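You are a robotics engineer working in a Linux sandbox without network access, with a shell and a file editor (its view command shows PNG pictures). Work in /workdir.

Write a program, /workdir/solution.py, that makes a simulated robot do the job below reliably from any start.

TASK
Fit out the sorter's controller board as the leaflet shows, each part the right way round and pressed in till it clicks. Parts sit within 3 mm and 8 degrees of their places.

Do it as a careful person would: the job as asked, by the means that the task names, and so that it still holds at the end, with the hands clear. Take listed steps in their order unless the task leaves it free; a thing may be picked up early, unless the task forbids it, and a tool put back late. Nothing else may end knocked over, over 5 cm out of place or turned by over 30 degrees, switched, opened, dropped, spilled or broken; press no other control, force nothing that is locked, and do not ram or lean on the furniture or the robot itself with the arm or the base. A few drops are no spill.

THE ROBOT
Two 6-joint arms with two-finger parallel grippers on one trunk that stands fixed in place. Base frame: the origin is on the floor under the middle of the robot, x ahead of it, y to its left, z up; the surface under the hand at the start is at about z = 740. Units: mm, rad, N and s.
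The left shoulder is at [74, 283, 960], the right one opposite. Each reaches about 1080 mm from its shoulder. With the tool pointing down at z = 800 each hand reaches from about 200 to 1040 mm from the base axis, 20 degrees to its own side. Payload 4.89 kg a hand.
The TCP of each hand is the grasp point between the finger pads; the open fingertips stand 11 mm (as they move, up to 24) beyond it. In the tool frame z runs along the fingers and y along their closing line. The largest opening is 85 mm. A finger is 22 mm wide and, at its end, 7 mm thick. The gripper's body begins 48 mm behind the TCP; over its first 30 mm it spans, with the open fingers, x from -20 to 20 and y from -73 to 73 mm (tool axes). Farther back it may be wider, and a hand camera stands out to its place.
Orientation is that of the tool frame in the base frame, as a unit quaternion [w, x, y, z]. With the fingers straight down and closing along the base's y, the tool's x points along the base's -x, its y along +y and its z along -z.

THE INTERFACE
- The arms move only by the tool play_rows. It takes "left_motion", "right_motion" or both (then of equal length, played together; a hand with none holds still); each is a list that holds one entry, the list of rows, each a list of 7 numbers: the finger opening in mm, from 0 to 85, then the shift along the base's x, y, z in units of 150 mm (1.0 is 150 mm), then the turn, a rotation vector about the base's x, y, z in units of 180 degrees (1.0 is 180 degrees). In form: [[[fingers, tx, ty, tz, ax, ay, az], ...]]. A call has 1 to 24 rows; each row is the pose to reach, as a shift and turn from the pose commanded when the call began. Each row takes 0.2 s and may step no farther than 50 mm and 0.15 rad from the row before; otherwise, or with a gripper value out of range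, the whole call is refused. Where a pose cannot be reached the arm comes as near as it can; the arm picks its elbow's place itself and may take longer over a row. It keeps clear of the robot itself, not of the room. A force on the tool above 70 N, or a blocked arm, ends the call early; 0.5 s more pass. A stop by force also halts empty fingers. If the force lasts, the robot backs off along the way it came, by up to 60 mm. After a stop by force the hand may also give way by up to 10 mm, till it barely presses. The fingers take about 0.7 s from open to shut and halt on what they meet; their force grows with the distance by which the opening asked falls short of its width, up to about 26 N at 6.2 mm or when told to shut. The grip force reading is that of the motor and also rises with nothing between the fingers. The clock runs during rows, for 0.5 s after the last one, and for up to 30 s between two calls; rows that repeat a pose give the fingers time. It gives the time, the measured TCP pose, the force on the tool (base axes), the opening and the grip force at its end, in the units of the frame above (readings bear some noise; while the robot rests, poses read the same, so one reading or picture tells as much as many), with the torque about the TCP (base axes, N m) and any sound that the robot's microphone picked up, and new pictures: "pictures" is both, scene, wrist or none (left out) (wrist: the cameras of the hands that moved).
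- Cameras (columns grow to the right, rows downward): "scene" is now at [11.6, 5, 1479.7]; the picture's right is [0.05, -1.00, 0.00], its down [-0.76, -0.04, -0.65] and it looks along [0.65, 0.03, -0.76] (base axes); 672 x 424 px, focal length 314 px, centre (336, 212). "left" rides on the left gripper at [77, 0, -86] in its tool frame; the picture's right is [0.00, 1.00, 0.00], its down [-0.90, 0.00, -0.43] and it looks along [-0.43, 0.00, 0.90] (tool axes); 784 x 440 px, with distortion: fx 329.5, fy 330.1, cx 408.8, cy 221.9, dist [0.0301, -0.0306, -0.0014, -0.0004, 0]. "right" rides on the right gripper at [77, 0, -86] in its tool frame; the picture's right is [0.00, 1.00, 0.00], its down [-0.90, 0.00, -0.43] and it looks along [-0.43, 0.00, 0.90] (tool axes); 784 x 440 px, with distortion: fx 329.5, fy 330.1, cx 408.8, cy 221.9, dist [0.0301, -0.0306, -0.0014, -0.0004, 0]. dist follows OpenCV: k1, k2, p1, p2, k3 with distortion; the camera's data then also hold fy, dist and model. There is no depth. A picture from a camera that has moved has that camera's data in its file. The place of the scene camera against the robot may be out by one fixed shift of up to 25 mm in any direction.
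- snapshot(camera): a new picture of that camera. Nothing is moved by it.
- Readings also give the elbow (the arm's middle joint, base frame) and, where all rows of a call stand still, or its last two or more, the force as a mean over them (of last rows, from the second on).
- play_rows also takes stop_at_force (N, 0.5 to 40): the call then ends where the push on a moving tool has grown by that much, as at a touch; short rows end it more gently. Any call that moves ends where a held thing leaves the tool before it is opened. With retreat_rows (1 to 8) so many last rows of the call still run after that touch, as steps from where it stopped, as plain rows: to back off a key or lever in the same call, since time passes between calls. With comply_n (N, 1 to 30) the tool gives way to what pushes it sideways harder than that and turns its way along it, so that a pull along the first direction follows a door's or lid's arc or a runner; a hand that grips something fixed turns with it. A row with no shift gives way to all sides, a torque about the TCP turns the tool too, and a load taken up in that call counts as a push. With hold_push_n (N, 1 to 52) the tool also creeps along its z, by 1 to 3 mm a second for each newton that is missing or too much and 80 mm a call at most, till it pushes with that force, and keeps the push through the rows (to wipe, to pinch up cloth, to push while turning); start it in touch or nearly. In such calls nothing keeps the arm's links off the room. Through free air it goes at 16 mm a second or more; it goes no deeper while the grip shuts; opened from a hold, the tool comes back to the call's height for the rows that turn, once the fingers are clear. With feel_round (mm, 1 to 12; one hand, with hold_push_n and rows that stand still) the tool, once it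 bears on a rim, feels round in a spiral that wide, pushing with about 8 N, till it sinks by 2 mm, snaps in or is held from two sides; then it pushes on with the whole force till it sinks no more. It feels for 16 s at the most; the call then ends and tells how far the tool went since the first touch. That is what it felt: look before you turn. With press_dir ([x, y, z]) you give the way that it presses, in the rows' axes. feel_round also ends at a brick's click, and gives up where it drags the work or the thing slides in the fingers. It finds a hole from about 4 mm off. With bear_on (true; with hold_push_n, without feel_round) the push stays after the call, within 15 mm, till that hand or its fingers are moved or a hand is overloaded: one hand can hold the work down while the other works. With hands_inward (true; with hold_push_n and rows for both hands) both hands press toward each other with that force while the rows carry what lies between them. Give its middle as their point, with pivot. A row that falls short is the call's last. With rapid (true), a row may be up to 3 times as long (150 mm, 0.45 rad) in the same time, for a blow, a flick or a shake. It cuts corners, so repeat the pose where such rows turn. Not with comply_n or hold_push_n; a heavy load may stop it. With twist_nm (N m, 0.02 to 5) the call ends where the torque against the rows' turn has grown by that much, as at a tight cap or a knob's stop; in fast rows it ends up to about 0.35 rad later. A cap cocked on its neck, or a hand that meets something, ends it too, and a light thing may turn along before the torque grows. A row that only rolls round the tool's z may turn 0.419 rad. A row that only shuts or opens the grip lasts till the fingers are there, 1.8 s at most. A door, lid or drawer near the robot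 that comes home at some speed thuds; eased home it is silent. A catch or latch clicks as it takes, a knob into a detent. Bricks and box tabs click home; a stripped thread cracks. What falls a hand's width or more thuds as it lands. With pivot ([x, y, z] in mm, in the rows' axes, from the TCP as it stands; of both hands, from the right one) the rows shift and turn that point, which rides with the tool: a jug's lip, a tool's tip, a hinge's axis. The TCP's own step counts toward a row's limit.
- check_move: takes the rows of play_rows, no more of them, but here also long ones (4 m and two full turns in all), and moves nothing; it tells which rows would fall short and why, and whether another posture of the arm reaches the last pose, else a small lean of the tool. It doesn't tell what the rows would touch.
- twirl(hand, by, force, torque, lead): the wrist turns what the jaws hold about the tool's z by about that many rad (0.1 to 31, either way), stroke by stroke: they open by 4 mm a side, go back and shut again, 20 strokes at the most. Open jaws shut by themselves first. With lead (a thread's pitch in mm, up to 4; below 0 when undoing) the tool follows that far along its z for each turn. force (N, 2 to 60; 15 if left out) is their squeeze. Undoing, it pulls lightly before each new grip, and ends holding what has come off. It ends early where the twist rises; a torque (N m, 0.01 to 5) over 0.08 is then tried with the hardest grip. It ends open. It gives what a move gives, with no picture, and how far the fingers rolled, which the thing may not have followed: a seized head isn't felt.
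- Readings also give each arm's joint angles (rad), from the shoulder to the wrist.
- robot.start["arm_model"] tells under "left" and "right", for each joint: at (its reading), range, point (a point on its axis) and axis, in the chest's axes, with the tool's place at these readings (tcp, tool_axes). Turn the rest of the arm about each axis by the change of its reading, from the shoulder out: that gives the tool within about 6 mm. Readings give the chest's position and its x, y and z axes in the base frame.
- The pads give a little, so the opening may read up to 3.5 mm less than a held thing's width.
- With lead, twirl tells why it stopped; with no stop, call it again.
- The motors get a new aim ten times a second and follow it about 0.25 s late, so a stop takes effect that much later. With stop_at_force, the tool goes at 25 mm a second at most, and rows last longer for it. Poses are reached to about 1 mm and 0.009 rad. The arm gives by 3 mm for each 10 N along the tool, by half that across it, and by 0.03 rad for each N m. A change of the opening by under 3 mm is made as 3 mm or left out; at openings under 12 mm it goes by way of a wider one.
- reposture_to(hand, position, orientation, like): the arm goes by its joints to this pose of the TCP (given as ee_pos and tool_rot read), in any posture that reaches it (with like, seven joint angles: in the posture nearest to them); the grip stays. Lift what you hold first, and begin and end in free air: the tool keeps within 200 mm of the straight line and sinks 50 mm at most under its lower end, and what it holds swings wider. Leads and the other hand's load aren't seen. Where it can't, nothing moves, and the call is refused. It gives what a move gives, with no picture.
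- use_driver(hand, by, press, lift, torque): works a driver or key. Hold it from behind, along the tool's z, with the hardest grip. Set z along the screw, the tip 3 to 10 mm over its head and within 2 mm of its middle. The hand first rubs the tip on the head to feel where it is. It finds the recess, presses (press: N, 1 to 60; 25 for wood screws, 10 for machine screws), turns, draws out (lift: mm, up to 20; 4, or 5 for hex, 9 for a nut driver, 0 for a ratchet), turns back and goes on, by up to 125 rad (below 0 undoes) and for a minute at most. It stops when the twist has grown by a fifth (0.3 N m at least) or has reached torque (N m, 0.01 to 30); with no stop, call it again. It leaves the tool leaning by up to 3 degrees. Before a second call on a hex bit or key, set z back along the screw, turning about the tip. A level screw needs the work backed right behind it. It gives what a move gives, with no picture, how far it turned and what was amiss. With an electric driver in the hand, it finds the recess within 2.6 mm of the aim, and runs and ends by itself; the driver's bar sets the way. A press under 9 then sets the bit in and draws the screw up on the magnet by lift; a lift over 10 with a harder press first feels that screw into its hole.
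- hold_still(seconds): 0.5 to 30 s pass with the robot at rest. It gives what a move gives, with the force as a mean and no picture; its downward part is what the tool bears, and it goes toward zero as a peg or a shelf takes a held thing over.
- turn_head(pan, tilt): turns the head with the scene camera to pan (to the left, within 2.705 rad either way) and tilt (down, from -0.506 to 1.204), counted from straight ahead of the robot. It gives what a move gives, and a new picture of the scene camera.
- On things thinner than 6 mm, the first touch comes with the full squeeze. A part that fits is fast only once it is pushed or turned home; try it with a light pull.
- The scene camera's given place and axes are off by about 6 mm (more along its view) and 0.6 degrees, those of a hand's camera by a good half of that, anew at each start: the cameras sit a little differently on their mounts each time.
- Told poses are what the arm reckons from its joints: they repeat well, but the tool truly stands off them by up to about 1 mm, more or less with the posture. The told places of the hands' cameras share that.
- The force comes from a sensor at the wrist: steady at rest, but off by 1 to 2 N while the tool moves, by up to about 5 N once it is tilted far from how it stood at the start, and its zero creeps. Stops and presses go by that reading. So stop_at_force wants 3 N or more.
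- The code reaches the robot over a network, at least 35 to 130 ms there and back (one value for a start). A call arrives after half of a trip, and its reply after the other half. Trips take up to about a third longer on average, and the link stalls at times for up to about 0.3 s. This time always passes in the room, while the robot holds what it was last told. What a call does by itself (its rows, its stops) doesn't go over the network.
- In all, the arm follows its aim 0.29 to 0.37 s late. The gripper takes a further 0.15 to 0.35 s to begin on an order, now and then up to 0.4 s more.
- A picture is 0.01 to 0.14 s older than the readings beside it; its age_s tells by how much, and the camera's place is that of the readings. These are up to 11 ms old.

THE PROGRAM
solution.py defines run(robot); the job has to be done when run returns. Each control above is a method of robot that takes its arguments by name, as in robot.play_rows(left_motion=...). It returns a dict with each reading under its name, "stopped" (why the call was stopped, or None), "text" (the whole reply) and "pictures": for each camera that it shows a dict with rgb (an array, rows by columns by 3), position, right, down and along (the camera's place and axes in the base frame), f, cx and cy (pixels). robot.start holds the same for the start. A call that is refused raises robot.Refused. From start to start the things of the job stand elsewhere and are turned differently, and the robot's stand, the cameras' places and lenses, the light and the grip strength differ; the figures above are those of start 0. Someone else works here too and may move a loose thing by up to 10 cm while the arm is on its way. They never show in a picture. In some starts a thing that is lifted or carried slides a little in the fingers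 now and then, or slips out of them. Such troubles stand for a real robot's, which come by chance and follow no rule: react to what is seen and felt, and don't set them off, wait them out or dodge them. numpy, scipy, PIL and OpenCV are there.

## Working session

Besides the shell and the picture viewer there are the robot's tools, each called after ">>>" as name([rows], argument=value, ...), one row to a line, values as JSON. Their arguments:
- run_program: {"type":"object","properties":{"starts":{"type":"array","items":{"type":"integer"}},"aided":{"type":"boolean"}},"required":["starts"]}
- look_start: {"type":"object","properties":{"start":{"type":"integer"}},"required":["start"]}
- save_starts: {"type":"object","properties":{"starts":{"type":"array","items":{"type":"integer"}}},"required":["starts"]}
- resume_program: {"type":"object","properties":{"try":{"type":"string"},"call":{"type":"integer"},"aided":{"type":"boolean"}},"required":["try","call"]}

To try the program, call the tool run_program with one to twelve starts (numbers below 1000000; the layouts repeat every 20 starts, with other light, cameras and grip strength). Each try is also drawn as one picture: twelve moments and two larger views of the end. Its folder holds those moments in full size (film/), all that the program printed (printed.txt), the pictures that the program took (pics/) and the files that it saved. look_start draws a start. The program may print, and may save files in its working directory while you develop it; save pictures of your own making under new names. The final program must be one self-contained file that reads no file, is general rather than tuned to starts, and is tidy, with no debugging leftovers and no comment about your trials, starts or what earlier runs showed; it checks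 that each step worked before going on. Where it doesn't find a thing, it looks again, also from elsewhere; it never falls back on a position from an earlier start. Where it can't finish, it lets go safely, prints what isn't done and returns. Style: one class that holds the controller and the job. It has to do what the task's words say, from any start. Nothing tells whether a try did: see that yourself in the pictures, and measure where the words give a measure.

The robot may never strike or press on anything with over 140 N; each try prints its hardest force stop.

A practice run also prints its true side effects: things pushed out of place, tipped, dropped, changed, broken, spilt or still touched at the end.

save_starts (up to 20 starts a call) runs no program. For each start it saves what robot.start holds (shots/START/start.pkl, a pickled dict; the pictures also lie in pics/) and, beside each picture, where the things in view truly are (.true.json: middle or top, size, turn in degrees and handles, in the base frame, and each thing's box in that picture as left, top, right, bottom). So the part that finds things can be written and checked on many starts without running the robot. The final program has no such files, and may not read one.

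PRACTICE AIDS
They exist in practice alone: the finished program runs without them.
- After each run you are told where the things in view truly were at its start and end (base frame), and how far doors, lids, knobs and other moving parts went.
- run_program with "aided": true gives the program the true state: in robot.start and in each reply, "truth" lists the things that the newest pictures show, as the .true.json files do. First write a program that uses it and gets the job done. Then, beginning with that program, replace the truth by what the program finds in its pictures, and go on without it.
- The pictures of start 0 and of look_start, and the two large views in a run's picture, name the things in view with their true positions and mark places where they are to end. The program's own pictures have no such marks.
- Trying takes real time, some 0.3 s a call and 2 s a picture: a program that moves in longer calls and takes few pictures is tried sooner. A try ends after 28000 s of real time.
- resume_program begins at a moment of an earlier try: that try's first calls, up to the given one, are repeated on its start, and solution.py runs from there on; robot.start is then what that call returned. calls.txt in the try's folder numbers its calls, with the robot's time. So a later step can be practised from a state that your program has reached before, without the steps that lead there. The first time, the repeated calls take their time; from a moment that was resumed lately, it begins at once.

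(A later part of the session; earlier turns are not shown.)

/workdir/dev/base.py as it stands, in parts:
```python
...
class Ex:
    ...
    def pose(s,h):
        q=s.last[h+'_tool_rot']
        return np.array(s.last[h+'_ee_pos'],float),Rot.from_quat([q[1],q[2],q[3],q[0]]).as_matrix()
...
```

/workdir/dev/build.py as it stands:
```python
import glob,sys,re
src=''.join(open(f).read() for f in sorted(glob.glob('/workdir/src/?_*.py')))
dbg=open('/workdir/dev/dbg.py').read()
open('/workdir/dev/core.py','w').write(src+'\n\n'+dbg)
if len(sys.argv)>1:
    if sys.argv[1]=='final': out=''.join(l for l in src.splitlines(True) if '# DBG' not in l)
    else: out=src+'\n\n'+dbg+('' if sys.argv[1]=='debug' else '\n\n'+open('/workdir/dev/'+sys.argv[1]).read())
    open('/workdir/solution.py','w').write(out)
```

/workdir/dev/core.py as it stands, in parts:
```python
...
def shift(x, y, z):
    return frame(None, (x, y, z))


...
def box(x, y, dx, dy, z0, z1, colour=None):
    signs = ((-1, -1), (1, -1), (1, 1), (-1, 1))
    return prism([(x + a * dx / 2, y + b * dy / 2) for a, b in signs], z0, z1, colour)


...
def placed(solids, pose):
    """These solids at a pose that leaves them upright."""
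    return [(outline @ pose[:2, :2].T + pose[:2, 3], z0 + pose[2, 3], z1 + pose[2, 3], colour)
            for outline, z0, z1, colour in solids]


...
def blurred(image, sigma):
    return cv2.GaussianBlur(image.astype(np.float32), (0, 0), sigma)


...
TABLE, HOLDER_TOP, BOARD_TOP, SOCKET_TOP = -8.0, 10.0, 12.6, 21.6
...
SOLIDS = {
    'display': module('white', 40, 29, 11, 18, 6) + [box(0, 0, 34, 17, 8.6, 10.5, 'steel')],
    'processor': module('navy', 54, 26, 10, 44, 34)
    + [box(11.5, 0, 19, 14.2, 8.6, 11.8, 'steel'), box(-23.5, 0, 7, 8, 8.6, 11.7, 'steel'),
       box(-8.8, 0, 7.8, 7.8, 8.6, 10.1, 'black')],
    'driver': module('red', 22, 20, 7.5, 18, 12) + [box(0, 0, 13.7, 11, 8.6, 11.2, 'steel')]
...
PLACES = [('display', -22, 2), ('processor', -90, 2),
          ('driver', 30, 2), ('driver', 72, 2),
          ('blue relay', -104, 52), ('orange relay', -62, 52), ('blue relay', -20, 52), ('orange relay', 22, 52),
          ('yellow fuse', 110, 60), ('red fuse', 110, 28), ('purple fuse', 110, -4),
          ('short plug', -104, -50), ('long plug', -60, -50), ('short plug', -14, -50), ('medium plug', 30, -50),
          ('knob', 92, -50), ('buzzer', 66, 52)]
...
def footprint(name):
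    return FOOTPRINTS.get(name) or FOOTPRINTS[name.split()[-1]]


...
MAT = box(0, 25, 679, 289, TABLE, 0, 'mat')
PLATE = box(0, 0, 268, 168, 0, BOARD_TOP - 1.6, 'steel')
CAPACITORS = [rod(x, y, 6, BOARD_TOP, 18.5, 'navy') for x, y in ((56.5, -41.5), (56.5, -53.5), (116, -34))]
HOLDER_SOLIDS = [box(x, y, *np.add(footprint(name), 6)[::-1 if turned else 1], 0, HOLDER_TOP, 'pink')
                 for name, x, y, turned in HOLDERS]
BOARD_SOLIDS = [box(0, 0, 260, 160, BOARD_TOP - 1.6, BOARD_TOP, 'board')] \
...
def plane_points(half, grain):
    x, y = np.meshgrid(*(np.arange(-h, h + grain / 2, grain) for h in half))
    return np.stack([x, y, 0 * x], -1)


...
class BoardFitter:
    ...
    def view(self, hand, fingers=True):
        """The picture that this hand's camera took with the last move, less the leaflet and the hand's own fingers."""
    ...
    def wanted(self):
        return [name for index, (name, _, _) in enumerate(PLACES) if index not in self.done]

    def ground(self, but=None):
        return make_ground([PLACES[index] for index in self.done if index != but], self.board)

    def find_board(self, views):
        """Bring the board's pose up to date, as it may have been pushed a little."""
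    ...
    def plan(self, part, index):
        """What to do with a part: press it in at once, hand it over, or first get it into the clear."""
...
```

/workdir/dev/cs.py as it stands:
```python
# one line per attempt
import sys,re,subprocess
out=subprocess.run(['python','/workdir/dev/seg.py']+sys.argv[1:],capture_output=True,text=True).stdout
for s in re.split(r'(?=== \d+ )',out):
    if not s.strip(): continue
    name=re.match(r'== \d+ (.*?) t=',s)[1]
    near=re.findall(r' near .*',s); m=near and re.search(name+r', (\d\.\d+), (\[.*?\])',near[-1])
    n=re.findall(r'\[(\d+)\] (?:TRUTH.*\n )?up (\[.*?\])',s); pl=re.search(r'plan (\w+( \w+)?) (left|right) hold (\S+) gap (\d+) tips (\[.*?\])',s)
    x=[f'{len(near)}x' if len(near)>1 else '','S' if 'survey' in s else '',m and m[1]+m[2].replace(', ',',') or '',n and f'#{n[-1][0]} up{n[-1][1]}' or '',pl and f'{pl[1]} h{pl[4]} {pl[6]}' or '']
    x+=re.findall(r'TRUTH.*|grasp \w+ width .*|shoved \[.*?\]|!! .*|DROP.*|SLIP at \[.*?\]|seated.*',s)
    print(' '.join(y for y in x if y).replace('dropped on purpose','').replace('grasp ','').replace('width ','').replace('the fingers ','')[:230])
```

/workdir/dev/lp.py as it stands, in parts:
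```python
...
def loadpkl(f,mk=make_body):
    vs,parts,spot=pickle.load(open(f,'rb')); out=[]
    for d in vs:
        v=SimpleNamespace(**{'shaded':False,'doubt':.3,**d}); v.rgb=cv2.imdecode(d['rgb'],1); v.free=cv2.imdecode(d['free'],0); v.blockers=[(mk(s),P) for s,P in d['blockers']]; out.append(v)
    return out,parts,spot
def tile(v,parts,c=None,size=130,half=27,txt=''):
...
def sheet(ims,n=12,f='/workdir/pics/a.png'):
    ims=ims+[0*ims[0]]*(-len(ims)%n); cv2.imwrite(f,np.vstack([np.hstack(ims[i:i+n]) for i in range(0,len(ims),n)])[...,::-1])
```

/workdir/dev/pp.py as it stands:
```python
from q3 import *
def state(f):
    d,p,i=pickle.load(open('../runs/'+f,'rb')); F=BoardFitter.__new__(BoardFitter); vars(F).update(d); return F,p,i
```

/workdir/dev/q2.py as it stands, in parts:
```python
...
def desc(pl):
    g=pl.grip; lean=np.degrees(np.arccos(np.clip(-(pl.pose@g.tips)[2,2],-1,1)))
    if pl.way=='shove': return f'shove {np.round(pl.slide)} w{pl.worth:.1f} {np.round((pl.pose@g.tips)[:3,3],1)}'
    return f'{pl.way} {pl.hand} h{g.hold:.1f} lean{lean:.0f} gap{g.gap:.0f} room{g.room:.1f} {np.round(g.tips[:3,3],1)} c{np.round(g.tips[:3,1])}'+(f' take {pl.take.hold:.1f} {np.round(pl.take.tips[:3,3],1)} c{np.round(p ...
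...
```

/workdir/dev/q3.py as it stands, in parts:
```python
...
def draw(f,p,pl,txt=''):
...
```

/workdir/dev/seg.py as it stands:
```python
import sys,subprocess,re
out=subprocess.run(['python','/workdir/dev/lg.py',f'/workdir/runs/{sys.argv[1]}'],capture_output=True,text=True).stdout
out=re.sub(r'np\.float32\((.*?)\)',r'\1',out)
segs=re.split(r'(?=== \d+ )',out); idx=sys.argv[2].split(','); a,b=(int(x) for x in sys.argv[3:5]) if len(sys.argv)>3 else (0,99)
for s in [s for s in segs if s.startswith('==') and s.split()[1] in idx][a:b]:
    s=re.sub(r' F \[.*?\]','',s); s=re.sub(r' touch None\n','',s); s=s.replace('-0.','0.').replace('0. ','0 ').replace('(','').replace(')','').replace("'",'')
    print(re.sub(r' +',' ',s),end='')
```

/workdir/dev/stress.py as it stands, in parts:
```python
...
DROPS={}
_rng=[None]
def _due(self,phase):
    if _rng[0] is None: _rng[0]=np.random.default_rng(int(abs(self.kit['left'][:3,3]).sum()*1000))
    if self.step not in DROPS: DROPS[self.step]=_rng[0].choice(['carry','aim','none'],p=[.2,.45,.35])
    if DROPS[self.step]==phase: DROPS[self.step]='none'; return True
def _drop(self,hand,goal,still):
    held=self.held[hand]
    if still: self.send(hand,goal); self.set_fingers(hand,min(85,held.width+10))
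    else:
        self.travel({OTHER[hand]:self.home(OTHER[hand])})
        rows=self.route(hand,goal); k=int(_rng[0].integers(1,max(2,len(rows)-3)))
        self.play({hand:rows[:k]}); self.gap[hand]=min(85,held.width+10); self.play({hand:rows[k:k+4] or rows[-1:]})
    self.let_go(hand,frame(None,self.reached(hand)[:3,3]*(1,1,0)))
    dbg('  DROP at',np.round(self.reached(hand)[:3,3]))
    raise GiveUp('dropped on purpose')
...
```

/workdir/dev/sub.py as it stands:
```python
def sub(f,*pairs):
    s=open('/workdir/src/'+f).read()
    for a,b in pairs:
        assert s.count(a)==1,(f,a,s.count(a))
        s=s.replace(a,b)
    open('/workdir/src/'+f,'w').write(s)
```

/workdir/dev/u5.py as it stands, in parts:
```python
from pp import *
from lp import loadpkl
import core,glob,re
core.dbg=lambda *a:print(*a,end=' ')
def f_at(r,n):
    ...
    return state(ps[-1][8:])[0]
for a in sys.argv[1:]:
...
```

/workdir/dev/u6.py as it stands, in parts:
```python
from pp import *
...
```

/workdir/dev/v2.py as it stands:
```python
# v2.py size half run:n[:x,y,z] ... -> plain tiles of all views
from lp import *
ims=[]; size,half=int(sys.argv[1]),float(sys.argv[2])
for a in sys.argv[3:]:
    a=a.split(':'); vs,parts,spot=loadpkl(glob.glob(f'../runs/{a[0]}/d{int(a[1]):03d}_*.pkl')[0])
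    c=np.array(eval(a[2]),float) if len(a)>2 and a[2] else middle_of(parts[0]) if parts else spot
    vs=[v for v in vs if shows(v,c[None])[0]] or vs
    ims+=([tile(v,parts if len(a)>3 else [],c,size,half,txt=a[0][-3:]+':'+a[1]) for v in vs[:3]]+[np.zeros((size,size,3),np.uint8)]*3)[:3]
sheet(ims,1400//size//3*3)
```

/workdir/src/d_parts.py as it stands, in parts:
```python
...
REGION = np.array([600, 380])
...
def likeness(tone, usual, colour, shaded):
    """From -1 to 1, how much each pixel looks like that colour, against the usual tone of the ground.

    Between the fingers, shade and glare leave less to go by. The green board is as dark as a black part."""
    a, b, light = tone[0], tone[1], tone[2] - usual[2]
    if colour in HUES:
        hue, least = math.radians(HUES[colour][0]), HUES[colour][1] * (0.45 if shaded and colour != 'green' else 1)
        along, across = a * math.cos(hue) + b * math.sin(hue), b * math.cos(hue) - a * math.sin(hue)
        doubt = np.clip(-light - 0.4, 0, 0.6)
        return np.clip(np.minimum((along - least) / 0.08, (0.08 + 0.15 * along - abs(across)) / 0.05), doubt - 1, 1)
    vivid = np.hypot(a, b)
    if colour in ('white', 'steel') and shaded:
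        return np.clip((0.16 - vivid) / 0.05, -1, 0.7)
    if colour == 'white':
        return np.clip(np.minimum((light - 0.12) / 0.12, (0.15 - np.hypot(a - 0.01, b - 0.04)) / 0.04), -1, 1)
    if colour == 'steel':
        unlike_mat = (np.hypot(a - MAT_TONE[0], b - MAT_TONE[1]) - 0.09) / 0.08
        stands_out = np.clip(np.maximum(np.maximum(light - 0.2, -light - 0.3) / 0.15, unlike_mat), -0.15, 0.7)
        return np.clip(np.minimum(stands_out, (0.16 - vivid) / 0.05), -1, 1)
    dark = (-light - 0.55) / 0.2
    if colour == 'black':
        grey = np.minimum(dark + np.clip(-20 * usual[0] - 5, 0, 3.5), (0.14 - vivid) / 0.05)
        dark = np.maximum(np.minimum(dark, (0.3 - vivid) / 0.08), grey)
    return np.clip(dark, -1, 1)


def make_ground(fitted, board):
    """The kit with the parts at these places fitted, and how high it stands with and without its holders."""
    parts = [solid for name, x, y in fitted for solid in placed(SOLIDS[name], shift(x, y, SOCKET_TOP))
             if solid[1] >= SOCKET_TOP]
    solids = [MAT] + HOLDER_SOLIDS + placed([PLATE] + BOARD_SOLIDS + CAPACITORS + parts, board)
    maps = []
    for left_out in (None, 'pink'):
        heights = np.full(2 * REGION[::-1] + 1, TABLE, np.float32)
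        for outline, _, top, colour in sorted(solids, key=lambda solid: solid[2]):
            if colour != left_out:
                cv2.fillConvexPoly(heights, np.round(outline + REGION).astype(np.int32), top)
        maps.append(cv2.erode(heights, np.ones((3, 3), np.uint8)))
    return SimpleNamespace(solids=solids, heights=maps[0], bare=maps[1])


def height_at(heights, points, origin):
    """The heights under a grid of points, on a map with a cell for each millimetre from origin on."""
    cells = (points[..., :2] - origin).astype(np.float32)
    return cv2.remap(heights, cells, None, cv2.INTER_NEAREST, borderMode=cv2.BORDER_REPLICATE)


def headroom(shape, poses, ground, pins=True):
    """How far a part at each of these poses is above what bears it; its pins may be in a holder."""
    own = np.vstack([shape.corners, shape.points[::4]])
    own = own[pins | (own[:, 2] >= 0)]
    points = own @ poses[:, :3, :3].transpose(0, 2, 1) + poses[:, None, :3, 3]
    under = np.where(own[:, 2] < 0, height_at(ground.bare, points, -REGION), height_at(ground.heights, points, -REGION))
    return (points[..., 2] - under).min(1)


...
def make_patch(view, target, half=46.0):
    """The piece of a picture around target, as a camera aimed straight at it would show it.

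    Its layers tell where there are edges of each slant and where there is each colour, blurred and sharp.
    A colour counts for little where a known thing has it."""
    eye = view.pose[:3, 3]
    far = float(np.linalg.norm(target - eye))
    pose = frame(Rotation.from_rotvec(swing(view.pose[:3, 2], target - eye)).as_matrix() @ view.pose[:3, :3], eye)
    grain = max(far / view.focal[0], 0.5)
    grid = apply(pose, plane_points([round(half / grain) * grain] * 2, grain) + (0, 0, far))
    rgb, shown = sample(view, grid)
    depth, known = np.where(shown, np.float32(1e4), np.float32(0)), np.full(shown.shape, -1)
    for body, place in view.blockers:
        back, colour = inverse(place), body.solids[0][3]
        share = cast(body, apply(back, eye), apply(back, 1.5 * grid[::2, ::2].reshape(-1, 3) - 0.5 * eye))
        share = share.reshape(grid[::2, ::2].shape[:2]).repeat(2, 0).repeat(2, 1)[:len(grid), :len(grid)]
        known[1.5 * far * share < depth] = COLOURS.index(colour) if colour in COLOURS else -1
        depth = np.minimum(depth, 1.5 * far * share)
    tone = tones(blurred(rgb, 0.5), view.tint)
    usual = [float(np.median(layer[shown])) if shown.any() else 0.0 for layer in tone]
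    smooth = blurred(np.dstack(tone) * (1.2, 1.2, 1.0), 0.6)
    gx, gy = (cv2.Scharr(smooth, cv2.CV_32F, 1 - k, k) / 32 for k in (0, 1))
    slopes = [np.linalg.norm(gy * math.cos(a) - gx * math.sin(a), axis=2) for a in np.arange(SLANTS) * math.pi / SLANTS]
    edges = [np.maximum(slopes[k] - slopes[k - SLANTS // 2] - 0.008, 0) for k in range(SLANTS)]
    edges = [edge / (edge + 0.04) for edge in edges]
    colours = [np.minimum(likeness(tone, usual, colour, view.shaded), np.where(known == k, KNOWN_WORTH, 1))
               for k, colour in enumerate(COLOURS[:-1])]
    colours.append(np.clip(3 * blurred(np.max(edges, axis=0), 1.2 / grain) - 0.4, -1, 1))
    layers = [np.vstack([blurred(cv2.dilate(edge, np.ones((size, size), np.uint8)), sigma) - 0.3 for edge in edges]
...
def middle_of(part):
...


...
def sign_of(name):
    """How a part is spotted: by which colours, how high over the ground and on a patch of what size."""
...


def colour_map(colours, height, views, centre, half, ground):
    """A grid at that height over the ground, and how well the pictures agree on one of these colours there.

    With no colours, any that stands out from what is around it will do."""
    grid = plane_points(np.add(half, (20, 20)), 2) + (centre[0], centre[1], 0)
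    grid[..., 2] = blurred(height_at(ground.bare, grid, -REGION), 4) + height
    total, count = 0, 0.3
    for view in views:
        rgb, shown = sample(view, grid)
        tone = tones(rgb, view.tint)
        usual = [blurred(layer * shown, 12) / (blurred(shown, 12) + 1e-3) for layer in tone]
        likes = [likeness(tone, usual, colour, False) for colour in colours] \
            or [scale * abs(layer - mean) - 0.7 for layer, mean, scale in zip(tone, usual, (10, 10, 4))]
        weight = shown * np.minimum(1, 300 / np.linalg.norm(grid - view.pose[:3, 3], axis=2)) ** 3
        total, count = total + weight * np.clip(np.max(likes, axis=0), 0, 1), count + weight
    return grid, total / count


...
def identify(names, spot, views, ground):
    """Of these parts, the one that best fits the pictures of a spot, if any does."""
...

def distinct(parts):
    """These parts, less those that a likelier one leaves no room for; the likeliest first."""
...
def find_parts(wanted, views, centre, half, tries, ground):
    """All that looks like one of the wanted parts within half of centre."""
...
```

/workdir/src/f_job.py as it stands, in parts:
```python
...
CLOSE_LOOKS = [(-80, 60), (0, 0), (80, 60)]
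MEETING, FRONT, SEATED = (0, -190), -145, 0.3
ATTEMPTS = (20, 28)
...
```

View /workdir/pics/a.png

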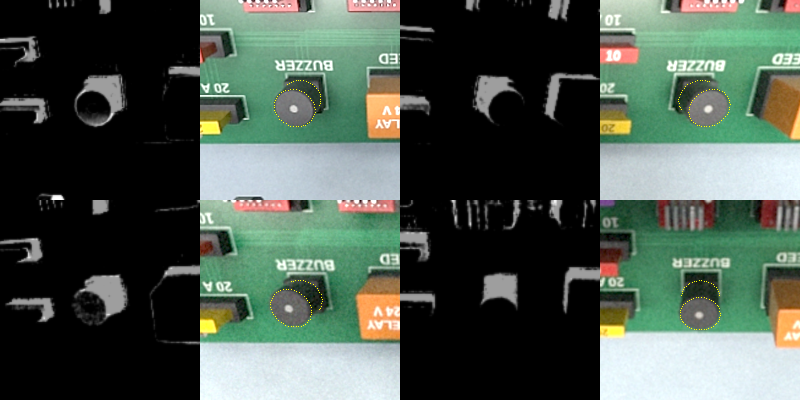

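```bash
cd /workdir/dev; export OMP_NUM_THREADS=1; python - <<'E'
from sub import sub
sub('d_parts.py',
('''looks like that colour, against the usual tone of the ground.

    Between the fingers, shade and glare leave less to go by. The green board is as dark as a black part."""
    a, b, light = tone[0], tone[1], tone[2] - usual[2]
''','''looks like that colour; usual gives a layer's level on the ground.

    Between the fingers, shade and glare leave less to go by. The green board is as dark as a black part."""
    a, b, light = tone[0], tone[1], tone[2] - usual(tone[2])
'''),
('''        grey = np.minimum(dark + np.clip(-20 * usual[0] - 5, 0, 3.5), (0.14 - vivid) / 0.05)
        dark = np.maximum(np.minimum(dark, (0.3 - vivid) / 0.08), grey)
''','''        on_green = dark + usual(light + np.clip(-1.5 * a - 0.1, 0, 0.8)) / 0.2
        dark = np.maximum(np.minimum(dark, (0.3 - vivid) / 0.08), np.minimum(on_green, (0.14 - vivid) / 0.05))
'''),
('''    usual = [float(np.median(layer[shown])) if shown.any() else 0.0 for layer in tone]
''',''),
('''    eye = view.pose[:3, 3]
    far = float(''','''    def usual(layer):
        return float(np.median(layer[shown])) if shown.any() else 0.0

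    eye = view.pose[:3, 3]
    far = float('''),
('''    grid = plane_points(np.add(half, (20, 20)), 2)''','''    def usual(layer):
        return blurred(layer * shown, 12) / (blurred(shown, 12) + 1e-3)

    grid = plane_points(np.add(half, (20, 20)), 2)'''),
('''        usual = [blurred(layer * shown, 12) / (blurred(shown, 12) + 1e-3) for layer in tone]
''',''),
('''[scale * abs(layer - mean) - 0.7 for layer, mean, scale in zip(tone, usual, (10, 10, 4))]''','''[scale * abs(layer - usual(layer)) - 0.7 for layer, scale in zip(tone, (10, 10, 4))]'''),
)
E
cd ..; python dev/build.py; cd dev; python u6.py; python u5.py 015_start128:126 015_start123:138 015_start134:196 015_start139:172 015_start131:183 015_start133:192 015_start136:166 015_start138:212; cat p5.py
```

```text
156.05579 1 0.407962089083881 (array([522.9649], dtype=float32), array([1560.6232], dtype=float32), array([1560.6232], dtype=float32))
[array([149.7], dtype=float32), array([404.6], dtype=float32), array([404.6], dtype=float32)]
[array([82.1], dtype=float32), array([392.2], dtype=float32), array([392.2], dtype=float32)]
[array([166.3], dtype=float32), array([392.1], dtype=float32), array([392.1], dtype=float32)]
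[array([124.9], dtype=float32), array([371.8], dtype=float32), array([371.8], dtype=float32)]
  board 0.78 4 [ 0.61  2.73 -0.15  0.63] 015_start128:126 2s 0:0.88 1:0.71 2:0.58 3:0.58 4:0.81 5:0.89 6:0.78 7:0.87 8:0.80 9:0.70 10X:0.00 11X:0.00 12X:0.00 13X:0.00 14X:0.00 15X:0.00 16X:0.00
  board 0.79 1 [-0.41  1.06 -0.09  0.03] 015_start123:138 0s 0:0.87 1:0.73 2:0.61 3:0.62 4:0.84 5:0.91 6:0.83 7:0.92 8:0.81 9:0.71 10:0.63 11:0.46 12:0.48 13:0.46 14:0.48 15:0.80 16:0.41
  board 0.81 1 [-0.29  1.   -0.15 -0.  ] 015_start134:196 0s 0:0.89 1:0.68 2:0.58 3:0.61 4:0.86 5:0.91 6:0.83 7:0.92 8X:0.00 9:0.71 10:0.55 11:0.51 12:0.49 13:0.44 14:0.42 15:0.76 16:0.47
  board 0.77 1 [-0.42  1.21 -0.    0.04] 015_start139:172 0s 0:0.87 1:0.74 2:0.62 3X:0.00 4:0.81 5:0.90 6:0.80 7:0.77 8:0.81 9:0.68 10:0.67 11:0.45 12:0.44 13:0.47 14:0.48 15:0.80 16:0.42
  board 0.78 1 [ 0.05  1.04 -0.03  0.02] 015_start131:183 0s 0:0.87 1:0.72 2:0.59 3:0.64 4:0.82 5:0.90 6:0.78 7:0.93 8:0.83 9X:0.00 10:0.67 11:0.45 12:0.45 13:0.47 14:0.47 15:0.79 16:0.50
  board 0.81 1 [ 0.23  1.2  -0.05 -0.02] 015_start133:192 0s 0:0.87 1:0.75 2:0.63 3:0.66 4:0.85 5:0.91 6:0.81 7:0.93 8X:0.00 9:0.72 10X:0.00 11:0.47 12:0.48 13:0.50 14:0.45 15:0.79 16:0.47
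  board 0.78 1 [0.04 1.1  0.04 0.03] 015_start136:166 0s 0:0.88 1:0.76 2:0.63 3:0.58 4:0.84 5:0.92 6:0.81 7:0.94 8:0.83 9:0.71 10:0.71 11:0.46 12X:0.00 13:0.48 14:0.51 15:0.79 16:0.48
  board 0.80 1 [-0.07  1.08  0.07 -0.01] 015_start138:212 0s 0:0.88 1:0.76 2:0.61 3:0.67 4:0.87 5:0.95 6:0.82 7:0.93 8:0.83 9:0.73 10:0.70 11:0.48 12:0.51 13:0.48 14:0.44 15X:0.00 16:0.49
0.44 0.48 0.57 0.50 0.53 0.44 0.54 0.56 0.58 0.57 0.56 0.52 from ds import *
import time,collections
ALL=[p[0] for p in PLACES]; G0=make_ground([],np.eye(4))
for s in map(int,sys.argv[1:]):
    D=prep(load(s))
    for v in D.views: v.shaded=False; v.doubt=.3
    V=D.views[:20]; t0=time.time(); T=[t for t in D.truth if t['kind'] in SHAPES]
    F=find_parts(ALL,V,np.array((0,40)),(470,280),24,G0); t1=time.time()
    def match(p):
        t=min(T,key=lambda t:np.linalg.norm(middle_of(p)-t['c'])); return t,np.linalg.norm(middle_of(p)-t['c'])
    A=[(s,p.name,round(p.quality,2),round(match(p)[1],1),match(p)[0]['kind'],np.round(middle_of(p)).astype(int).tolist()) for p in F]
    C=[];P=[]
    for i,t in enumerate(D.truth):
        W=[v for v in D.views if v.tag==i]
        if len(W)==2 and t['kind'] in SHAPES:
            G=find_parts(ALL,W,t['c'],55,2,G0); C.append((t['kind'],[(p.name,round(p.quality,2),round(match(p)[1],1),match(p)[0]['kind']) for p in G]))
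            P+=[p for p in G if np.linalg.norm(middle_of(p)-t['c'])<7]
    pickle.dump((A,C,P,D.kit),open(f'A{s}.pkl','wb')); print(s,'%.0f %.0f'%(t1-t0,time.time()-t1),flush=True)
```

```bash
cd /workdir/dev; export OMP_NUM_THREADS=1; sed -i 's/MEETING, FRONT, SEATED = (0, -190), -145, 0.3/MEETING, FRONT, SEATED = (0, -190), -145, 0.25/' ../src/f_job.py; cat p6.py; python p6.py | tail -30 | cut -c1-200; mkdir -p oldB; cp A*.pkl oldB/; (python p5.py 0 2 4 6 8 10 12 14 16 18 > /tmp/p5a.txt 2>&1 &) ; python cs.py 015_start136 12 | cut -c1-200; python seg.py 015_start136 12 | grep -i "near\|survey\|wider" | cut -c1-250 | head -12
```

```text
import pickle,numpy as np
A=[];C=[]
for s in range(20):
    a,c,P,K=pickle.load(open(f'A{s}.pkl','rb')); A+=a; C+=[(s,)+x for x in c]
for n in sorted({a[1] for a in A}):
    T=[a for a in A if a[1]==n and a[4]==n and a[3]<9]; F=sorted([a for a in A if a[1]==n and not(a[4]==n and a[3]<9)],key=lambda a:-a[2])
    print(n,len(T),'q',sorted(a[2] for a in T)[:4],np.median([a[2] for a in T]),'false',len(F),[(f[0],f[2],f[5]) for f in F[:4]])
print()
for n in sorted({a[1] for a in A}):
    T=[(p[1],s) for s,k,G in C for p in G if p[0]==n==p[3]==k and p[2]<5]; F=sorted([(p[1],s,k,p[3],float(p[2])) for s,k,G in C for p in G if p[0]==n and not(p[3]==n and p[2]<9)],reverse=True)
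    print(n,len(T),sum(k==n for s,k,G in C),sorted(T)[:3],np.median([t[0] for t in T]),'false',len(F),F[:3])
blue relay 39 q [0.7, 0.7, 0.71, 0.71] 0.77 false 0 []
buzzer 20 q [0.55, 0.61, 0.63, 0.64] 0.745 false 3 [(15, 0.33, [-451, 145, 15]), (9, 0.26, [-485, 53, 2]), (15, 0.26, [-486, 53, 2])]
display 20 q [0.58, 0.62, 0.74, 0.74] 0.835 false 96 [(13, 0.47, [161, 194, 14]), (12, 0.46, [167, 209, 6]), (18, 0.45, [-422, 52, 1]), (17, 0.44, [-422, 52, 1])]
driver 40 q [0.39, 0.43, 0.43, 0.44] 0.545 false 1 [(11, 0.36, [-130, 166, 13])]
knob 15 q [0.69, 0.78, 0.78, 0.79] 0.8 false 5 [(9, 0.88, [218, -44, 8]), (7, 0.86, [195, -98, 8]), (15, 0.86, [252, 41, 7]), (16, 0.82, [-23, 134, 8])]
long plug 18 q [0.44, 0.52, 0.53, 0.55] 0.615 false 13 [(8, 0.54, [30, -50, 10]), (11, 0.53, [30, -50, 10]), (5, 0.52, [30, -50, 10]), (13, 0.52, [30, -50, 10])]
medium plug 20 q [0.49, 0.51, 0.53, 0.54] 0.595 false 2 [(10, 0.47, [390, 83, 1]), (1, 0.45, [-104, -50, 10])]
orange relay 39 q [0.73, 0.73, 0.73, 0.73] 0.79 false 0 []
processor 20 q [0.39, 0.4, 0.41, 0.44] 0.51 false 0 []
purple fuse 20 q [0.58, 0.59, 0.6, 0.61] 0.64 false 0 []
red fuse 20 q [0.49, 0.57, 0.59, 0.59] 0.645 false 0 []
short plug 40 q [0.44, 0.5, 0.52, 0.54] 0.605 false 8 [(3, 0.42, [-61, -51, 18]), (16, 0.29, [-61, -52, 22]), (17, 0.29, [-17, -51, 25]), (3, 0.28, [-97, -55, 23])]
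yellow fuse 20 q [0.54, 0.59, 0.61, 0.64] 0.715 false 5 [(14, 0.52, [413, 56, 3]), (14, 0.49, [447, 52, 4]), (14, 0.48, [414, 15, 3]), (14, 0.47, [429, 14, 3])]

blue relay 40 40 [(0.64, 15), (0.65, 14), (0.66, 11)] 0.77 false 16 [(0.45, 14, 'processor', 'processor', 18.4), (0.44, 9, 'purple fuse', 'processor', 13.3), (0.41, 7, 'processor', 'processor', 14.8)]
buzzer 20 20 [(0.73, 1), (0.73, 5), (0.73, 15)] 0.81 false 16 [(0.67, 1, 'orange relay', 'display', 11.5), (0.6, 1, 'yellow fuse', 'display', 9.5), (0.55, 18, 'yellow fuse', 'display', 10.4)]
display 20 20 [(0.61, 8), (0.63, 0), (0.71, 2)] 0.76 false 12 [(0.4, 5, 'red fuse', 'red fuse', 47.5), (0.34, 15, 'driver', 'driver', 61.6), (0.34, 8, 'driver', 'long plug', 36.7)]
driver 40 40 [(0.55, 11), (0.55, 14), (0.58, 2)] 0.68 false 0 []
knob 16 17 [(0.57, 8), (0.59, 6), (0.63, 3)] 0.73 false 102 [(0.9, 7, 'purple fuse', 'purple fuse', 57.6), (0.81, 15, 'processor', 'processor', 59.4), (0.63, 3, 'medium plug', 'display', 13.1)]
long plug 20 20 [(0.47, 11), (0.49, 17), (0.51, 15)] 0.66 false 0 []
medium plug 18 21 [(0.48, 11), (0.51, 4), (0.52, 15)] 0.615 false 0 []
orange relay 43 42 [(0.68, 6), (0.71, 10), (0.71, 16)] 0.79 false 1 [(0.31, 18, 'orange relay', 'orange relay', 13.2)]
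processor 20 20 [(0.62, 13), (0.66, 15), (0.69, 0)] 0.725 false 0 []
purple fuse 20 20 [(0.63, 0), (0.63, 1), (0.63, 6)] 0.69 false 0 []
red fuse 20 20 [(0.62, 7), (0.65, 10), (0.66, 0)] 0.73 false 6 [(0.41, 7, 'display', 'driver', 2.2), (0.4, 5, 'short plug', 'driver', 3.0), (0.37, 13, 'blue relay', 'driver', 4.0)]
short plug 40 40 [(0.35, 15), (0.43, 13), (0.45, 3)] 0.6 false 1 [(0.38, 8, 'medium plug', 'medium plug', 2.7)]
yellow fuse 20 20 [(0.65, 14), (0.66, 8), (0.7, 11)] 0.76 false 29 [(0.66, 19, 'driver', 'driver', 10.8), (0.59, 11, 'driver', 'driver', 11.0), (0.59, 1, 'driver', 'driver', 10.3)]
0.78[140,131,7] #121 up[0.01 1. 0 ] hand over h4.2 [0 -4.5 -5.9] right 25.2 / 25.4 left 13.3 / 13.1 DROP at [-60 -49. 99.] !! 
3x S 0.28[-51,-50,35] !! no long plug was found
3x S 0.29[-51,-49,35] !! no long plug was found
 near [141. 132. 7.] [long plug, 0.78, [140, 131, 7]]
 near [-60 -49. 5.] [buzzer, 0.52, [-24, -5, 39], short plug, 0.44, [-59, -49, 35]]
[125] wider []
 survey [long plug, 0.37, [-52, -51, 35], long plug, 0.27, [30, -56, 34]]
 near [-52. -51. 35.] [buzzer, 0.62, [-25, -5, 41], short plug, 0.44, [-59, -49, 36]]
[126] survey [long plug, 0.43, [-53, -50, 34]]
 near [-53. -50 34.] [buzzer, 0.52, [-24, -5, 40], long plug, 0.28, [-51, -50, 35]]
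 near [-52. -51. 36.] [buzzer, 0.56, [-24, -5, 40], long plug, 0.29, [-51, -50, 35]]
[177] survey [long plug, 0.41, [-51, -49, 38]]
 near [-51. -49. 38.] [buzzer, 0.52, [-24, -5, 40], long plug, 0.29, [-51, -50, 35]]
[178] survey [long plug, 0.38, [-52, -50, 36]]
 near [-52. -50 36.] [buzzer, 0.55, [-24, -5, 41], long plug, 0.29, [-51, -49, 35]]
```

```bash
cd /workdir/dev; export OMP_NUM_THREADS=1; python v2.py 230 30 015_start136:125:-58,-50,30 015_start136:125:-58,-50,30:1 015_start127:153:0,0,20 ; cp ../pics/a.png ../pics/b.png; python cs.py 015_start127 9 | cut -c1-200 | head -8
```

```text
0.75[325,-129,-1] #71 up[0.41 0.9 0.15] shove h0.0 [0.3 -1.5 -20.6] shoved [38.8 -3.9 0.5]
0.69[334,-133,-5] #73 up[0.02 1. 0.08] shove h0.0 [14.1 -3.6 29. ] shoved [-27.6 -20 0.3]
0.73[312,-149,-5] #75 up[0.01 1. 0.06] hand over h2.7 [0 -1.2 -5.1] right 19.1 / 19.0 left 6.0 / 6.0 DROP at [98. 8. 105.] !! 
2x 0.5[4,-9,26] #80 up[0.26 0.69 0.68] shove h0.0 [-25.4 14.6 13.2] TRUTH red fuse d 6.4 tilt 75 mine 133 shoved [1.9 8.6 0.5]
3x S 0.45[3,-9,26] #84 up[0.25 0.68 0.69] shove h0.0 [-25.4 14.5 13.3] TRUTH red fuse d 6.7 tilt 75 mine 133 shoved [1.4 9.7 0.2]
2x !! no red fuse was found
3x S 0.4[3,-10,29] #163 up[0.28 0.53 0.8 ] hand over h1.7 [0 -4.7 -3.7] TRUTH red fuse d 10.7 tilt 74 mine 143 right 0.0 / 19.0 !! did not get the red fuse as planned
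0.44[3,-9,26] #165 up[0.21 0.68 0.7 ] TRUTH red fuse d 7.2 tilt 74 mine 135 !! have no room at the red fuse
```

View /workdir/pics/b.png

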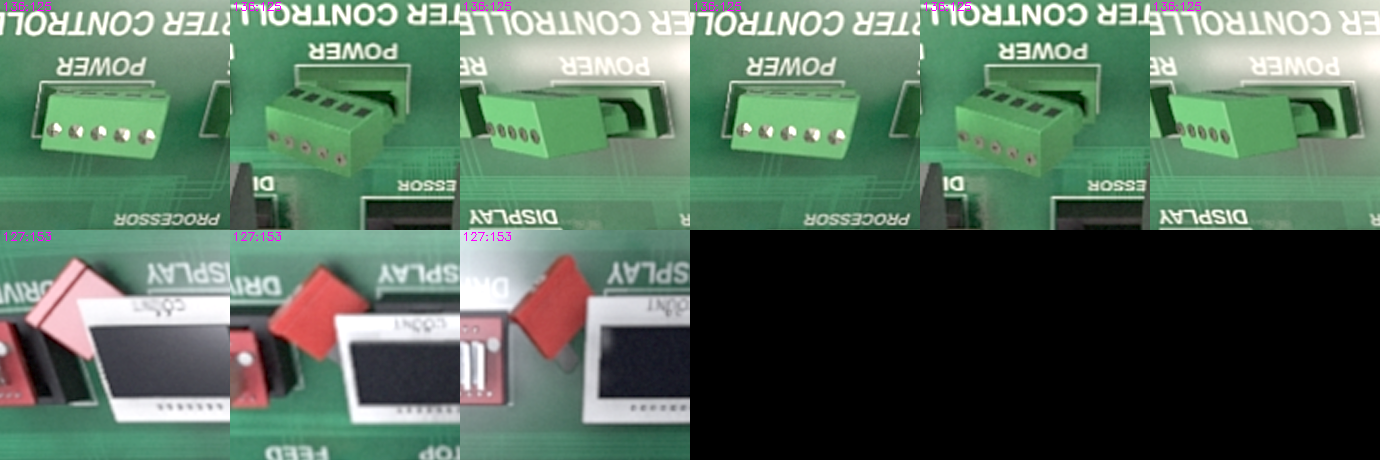

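```bash
cd /workdir/dev; export OMP_NUM_THREADS=1; python - <<'E'
from sub import sub
s=open('../src/d_parts.py').read()
a=s.index('def make_ground'); b=s.index('def height_at')
sub('d_parts.py',(s[a:b],'''def make_ground(fitted, board):
    """The kit with the parts at these places fitted, and how high it stands at the least: for a part's body,
    which may lie under an overhang, and for its pins, which may also be in a holder or a socket."""
    def heights(solids):
        tops = np.full(2 * REGION[::-1] + 1, TABLE, np.float32)
        for outline, _, top, _ in sorted(solids, key=lambda solid: solid[2]):
            cv2.fillConvexPoly(tops, np.round(outline + REGION).astype(np.int32), top)
        return cv2.erode(tops, np.ones((3, 3), np.uint8))

    parts = [solid for name, x, y in fitted for solid in placed(SOLIDS[name], shift(x, y, SOCKET_TOP))
             if solid[1] >= SOCKET_TOP]
    cores = [box(x, y, *np.minimum(footprint(name), np.ptp(SOLIDS[name][0][0], axis=0)),
                 0, SOCKET_TOP + SOLIDS[name][0][2]) for name, x, y in fitted]
    closed = [MAT] + placed([PLATE, BOARD_SOLIDS[0]] + CAPACITORS, board)
    hollow, cores = HOLDER_SOLIDS + placed(BOARD_SOLIDS[1:], board), placed(cores, board)
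    return SimpleNamespace(solids=closed + hollow + placed(parts, board),
                           heights=heights(closed + hollow + cores), bare=heights(closed + cores))


'''),
('''def headroom(shape, poses, ground, pins=True):
    """How far a part at each of these poses is above what bears it; its pins may be in a holder."""
''','''def headroom(shape, poses, ground, pins=True):
    """How far a part at each of these poses is above what bears it."""
'''))
E
cat > u7.py <<'E'
# redo close looks of run 015 near the board; compare with the logged result
from pp import *
from lp import loadpkl,sheet,tile
import glob,re
def f_at(r,n):
    ps=[p for p in sorted(glob.glob(f'../runs/{r}/p[0-9]*.pkl')) if int(p[-7:-4])<=n] or sorted(glob.glob(f'../runs/{r}/p[0-9]*.pkl'))
    return state(ps[-1][8:])[0]
def redo(r,n,index):
    f=f_at(r,n); vs,parts,spot=loadpkl(f'../runs/{r}/d{n:03d}_loc.pkl'); name=PLACES[index][0]
    if f.step!=index and index>f.step: f.done.add(f.step)
    f.done.discard(index)
    f.find_board(vs); G=f.ground(); W=f.wanted()
    near=distinct(find_parts(W,vs,spot,60,2,G)+identify([k for k in W if sign_of(k)==sign_of(name)],spot,vs,G))
    return vs,parts,near,name
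if __name__=='__main__':
  ims=[]
  for a in sys.argv[1:]:
    r,n,i=a.split(':'); vs,parts,near,name=redo(r,int(n),int(i))
    print(a,[(p.name,round(p.quality,2),np.round(middle_of(p)).tolist(),np.round(p.pose[2,:3],2).tolist()) for p in near])
    c=[p for p in near if p.name==name] or near
    if c: ims+=[tile(v,c[:1],None,200,27) for v in vs]
  sheet(ims,6)
E
cd ..; python dev/build.py; cd dev; python u7.py 015_start136:125:12 015_start136:126:12 015_start127:80:9 015_start127:165:9 015_start139:31:3; cat /tmp/p5a.txt
```

```text
015_start136:125:12 [('long plug', 0.53, [-55.0, -49.0, 32.0], [-0.53, 0.0, 0.85])]
015_start136:126:12 [('long plug', 0.53, [-54.0, -49.0, 32.0], [-0.51, 0.01, 0.86]), ('buzzer', 0.42, [-24.0, -5.0, 40.0], [0.07, 0.97, 0.25])]
015_start127:80:9 [('red fuse', 0.72, [4.0, -7.0, 19.0], [0.28, 0.92, 0.26]), ('buzzer', 0.29, [-20.0, -3.0, 40.0], [0.99, 0.14, 0.05])]
015_start127:165:9 [('red fuse', 0.72, [3.0, -6.0, 19.0], [0.27, 0.92, 0.27])]
015_start139:31:3 [('driver', 0.71, [354.0, 156.0, 2.0], [-0.0, 0.93, -0.37]), ('knob', 0.33, [401.0, 112.0, 3.0], [-0.98, -0.08, 0.2]), ('knob', 0.31, [406.0, 206.0, 4.0], [0.01, -0.98, -0.21])]
0 27 20
```

View /workdir/pics/a.png

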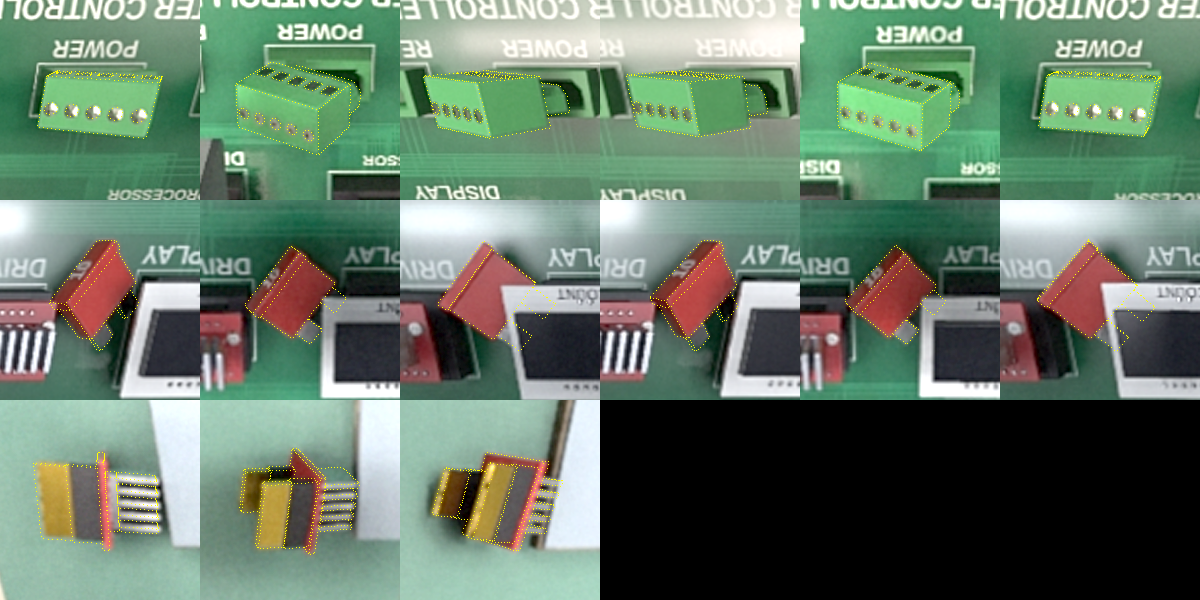

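```bash
cd /workdir/dev; export OMP_NUM_THREADS=1; pkill -f p5.py; (python p5.py 0 2 4 6 8 10 12 14 16 18 > /tmp/p5a.txt 2>&1 &); cat > u8.py <<'E'
from u7 import *
ims=[]
for a in sys.argv[1:]:
    r,n,i=a.split(':'); n,i=int(n),int(i); vs,parts,near,name=redo(r,n,i); f=f_at(r,n); f.done.discard(i); f.tried=[]; f.felt=[]; f.loose=near; f.held={}
    p=[p for p in near if p.name==name][0]; t=time.time()
    try: pl=f.plan(p,i)
    except GiveUp as e: pl=None
    print(a,np.round(middle_of(p)),pl and desc(pl),'%.0fs'%(time.time()-t))
    ims+=[draw(f,p,pl,a[-7:])[70:-70,70:-70],tile(vs[1],[],middle_of(p),300,75)[::-1,::-1].copy()]
sheet(ims,4)
E
python u8.py 015_start136:125:12 015_start127:80:9
```

```text
015_start136:125:12 [-55. -49.  32.] press left h5.4 lean32 gap23 room3.0 [ 0.  -0.   2.3] c[0. 1. 0.] 0s
015_start127:80:9 [ 4. -7. 19.] shove [-0. 12.  0.] w-1.3 [  8.8 -36.2  15.3] 2s
```

View /workdir/pics/a.png

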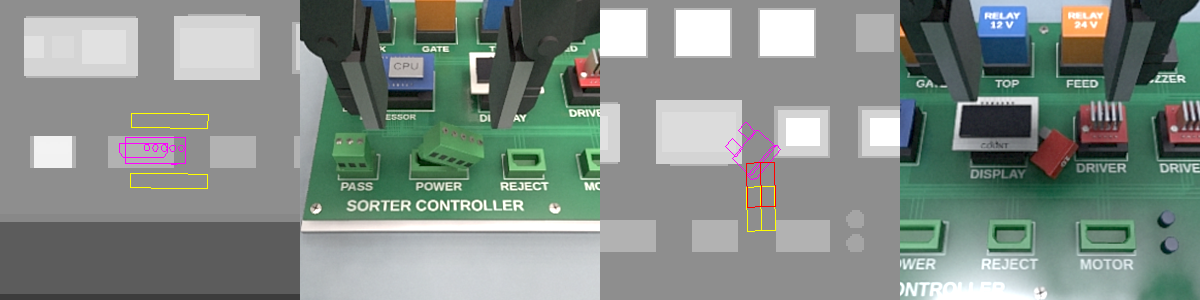

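```bash
cd /workdir/dev; export OMP_NUM_THREADS=1; python - <<'E'
s=open('stress.py').read()
a=s.index('def _due'); b=s.index('def _drop')
s=s[:a]+'''ONLY=['yellow fuse','red fuse','purple fuse']
def _due(self,phase):
    if _rng[0] is None: _rng[0]=np.random.default_rng(int(abs(self.kit['left'][:3,3]).sum()*1000))
    if phase=='aim' and DROPS.get(self.step,0)<2 and self.attempts[self.step]<9: DROPS[self.step]=DROPS.get(self.step,0)+1; return True
'''+s[b:]
open('stress2.py','w').write(s)
E
python p5.py 1 3 5 7 9 11 13 15 17 19 > /tmp/p5b.txt 2>&1; sleep 5; cat /tmp/p5a.txt | tail -2; python p6.py | cut -c1-200
```

```text
16 30 21
18 29 24
blue relay 39 q [0.7, 0.7, 0.71, 0.72] 0.77 false 0 []
buzzer 20 q [0.65, 0.66, 0.66, 0.69] 0.76 false 4 [(16, 0.36, [-490, 56, 2]), (19, 0.31, [-489, 57, 2]), (2, 0.29, [-484, 54, 3]), (9, 0.28, [-484, 54, 3])]
display 20 q [0.62, 0.73, 0.74, 0.75] 0.85 false 130 [(12, 0.49, [168, 209, 7]), (15, 0.47, [161, 183, 9]), (5, 0.45, [185, 319, 9]), (18, 0.45, [-422, 52, 3])]
driver 40 q [0.43, 0.44, 0.44, 0.45] 0.55 false 0 []
knob 15 q [0.66, 0.7, 0.73, 0.73] 0.76 false 5 [(9, 0.83, [218, -44, 9]), (15, 0.81, [252, 41, 9]), (7, 0.8, [195, -98, 9]), (16, 0.75, [-23, 134, 9])]
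long plug 19 q [0.46, 0.51, 0.54, 0.57] 0.64 false 0 []
medium plug 20 q [0.5, 0.5, 0.51, 0.52] 0.585 false 0 []
orange relay 39 q [0.73, 0.73, 0.73, 0.74] 0.79 false 0 []
processor 20 q [0.4, 0.41, 0.41, 0.45] 0.51 false 0 []
purple fuse 20 q [0.59, 0.59, 0.6, 0.61] 0.645 false 0 []
red fuse 20 q [0.49, 0.57, 0.59, 0.6] 0.64 false 0 []
short plug 40 q [0.51, 0.51, 0.53, 0.55] 0.62 false 0 []
yellow fuse 20 q [0.54, 0.6, 0.61, 0.64] 0.715 false 5 [(14, 0.51, [407, 55, 4]), (14, 0.5, [447, 52, 5]), (14, 0.48, [430, 14, 3]), (14, 0.48, [414, 15, 4])]

blue relay 40 40 [(0.64, 15), (0.65, 14), (0.66, 11)] 0.765 false 2 [(0.38, 9, 'buzzer', 'processor', 13.4), (np.float32(0.37), 9, 'purple fuse', 'processor', 13.3)]
buzzer 20 20 [(0.72, 5), (0.73, 1), (0.76, 14)] 0.815 false 10 [(0.65, 1, 'orange relay', 'display', 12.4), (0.64, 3, 'medium plug', 'display', 9.9), (0.54, 19, 'medium plug', 'display', 11.4)]
display 20 20 [(0.61, 8), (0.63, 0), (0.71, 2)] 0.76 false 11 [(0.4, 5, 'red fuse', 'red fuse', 47.7), (0.36, 4, 'long plug', 'long plug', 49.2), (0.35, 15, 'driver', 'driver', 61.6)]
driver 40 40 [(0.56, 11), (0.56, 14), (0.58, 15)] 0.69 false 0 []
knob 16 17 [(0.49, 6), (0.53, 3), (0.54, 8)] 0.6799999999999999 false 60 [(0.79, 7, 'purple fuse', 'purple fuse', 57.8), (0.77, 15, 'processor', 'processor', 59.4), (0.7, 13, 'red fuse', 'red fuse', 4
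long plug 20 20 [(0.51, 11), (0.53, 15), (0.58, 4)] 0.67 false 0 []
medium plug 19 21 [(0.38, 8), (0.43, 4), (0.51, 15)] 0.63 false 0 []
orange relay 43 42 [(0.68, 6), (0.72, 8), (0.72, 10)] 0.8 false 1 [(0.31, 18, 'orange relay', 'orange relay', 13.3)]
processor 20 20 [(0.63, 13), (0.66, 15), (0.69, 0)] 0.735 false 0 []
purple fuse 20 20 [(0.63, 0), (0.63, 1), (0.63, 6)] 0.685 false 0 []
red fuse 20 20 [(0.63, 7), (0.66, 0), (0.66, 10)] 0.735 false 5 [(0.41, 7, 'display', 'driver', 2.3), (0.36, 5, 'short plug', 'driver', 2.9), (0.32, 17, 'buzzer', 'driver', 4.7)]
short plug 40 40 [(0.41, 3), (0.45, 13), (0.47, 11)] 0.635 false 0 []
yellow fuse 20 20 [(0.67, 14), (0.69, 8), (0.7, 11)] 0.77 false 15 [(0.42, 11, 'blue relay', 'blue relay', 39.8), (0.4, 19, 'red fuse', 'red fuse', 24.7), (0.4, 8, 'long plug', 'long plug', 44.0)]
```

```bash
cd /workdir; python dev/build.py stress2.py; tail -5 solution.py; grep -n "^ONLY" solution.py
```

```text
def _hand_over(self,giver,take,index):
    m=self.meeting(giver,self.held[giver],take)
    if m is not None and _due(self,'carry'): self.part_company(); _drop(self,giver,m@tool_of(self.held[giver]),False)
    return _over(self,giver,take,index)
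BoardFitter.hand_over=_hand_over
2108:ONLY = []  # DBG
2148:ONLY=['yellow fuse','red fuse','purple fuse']
```

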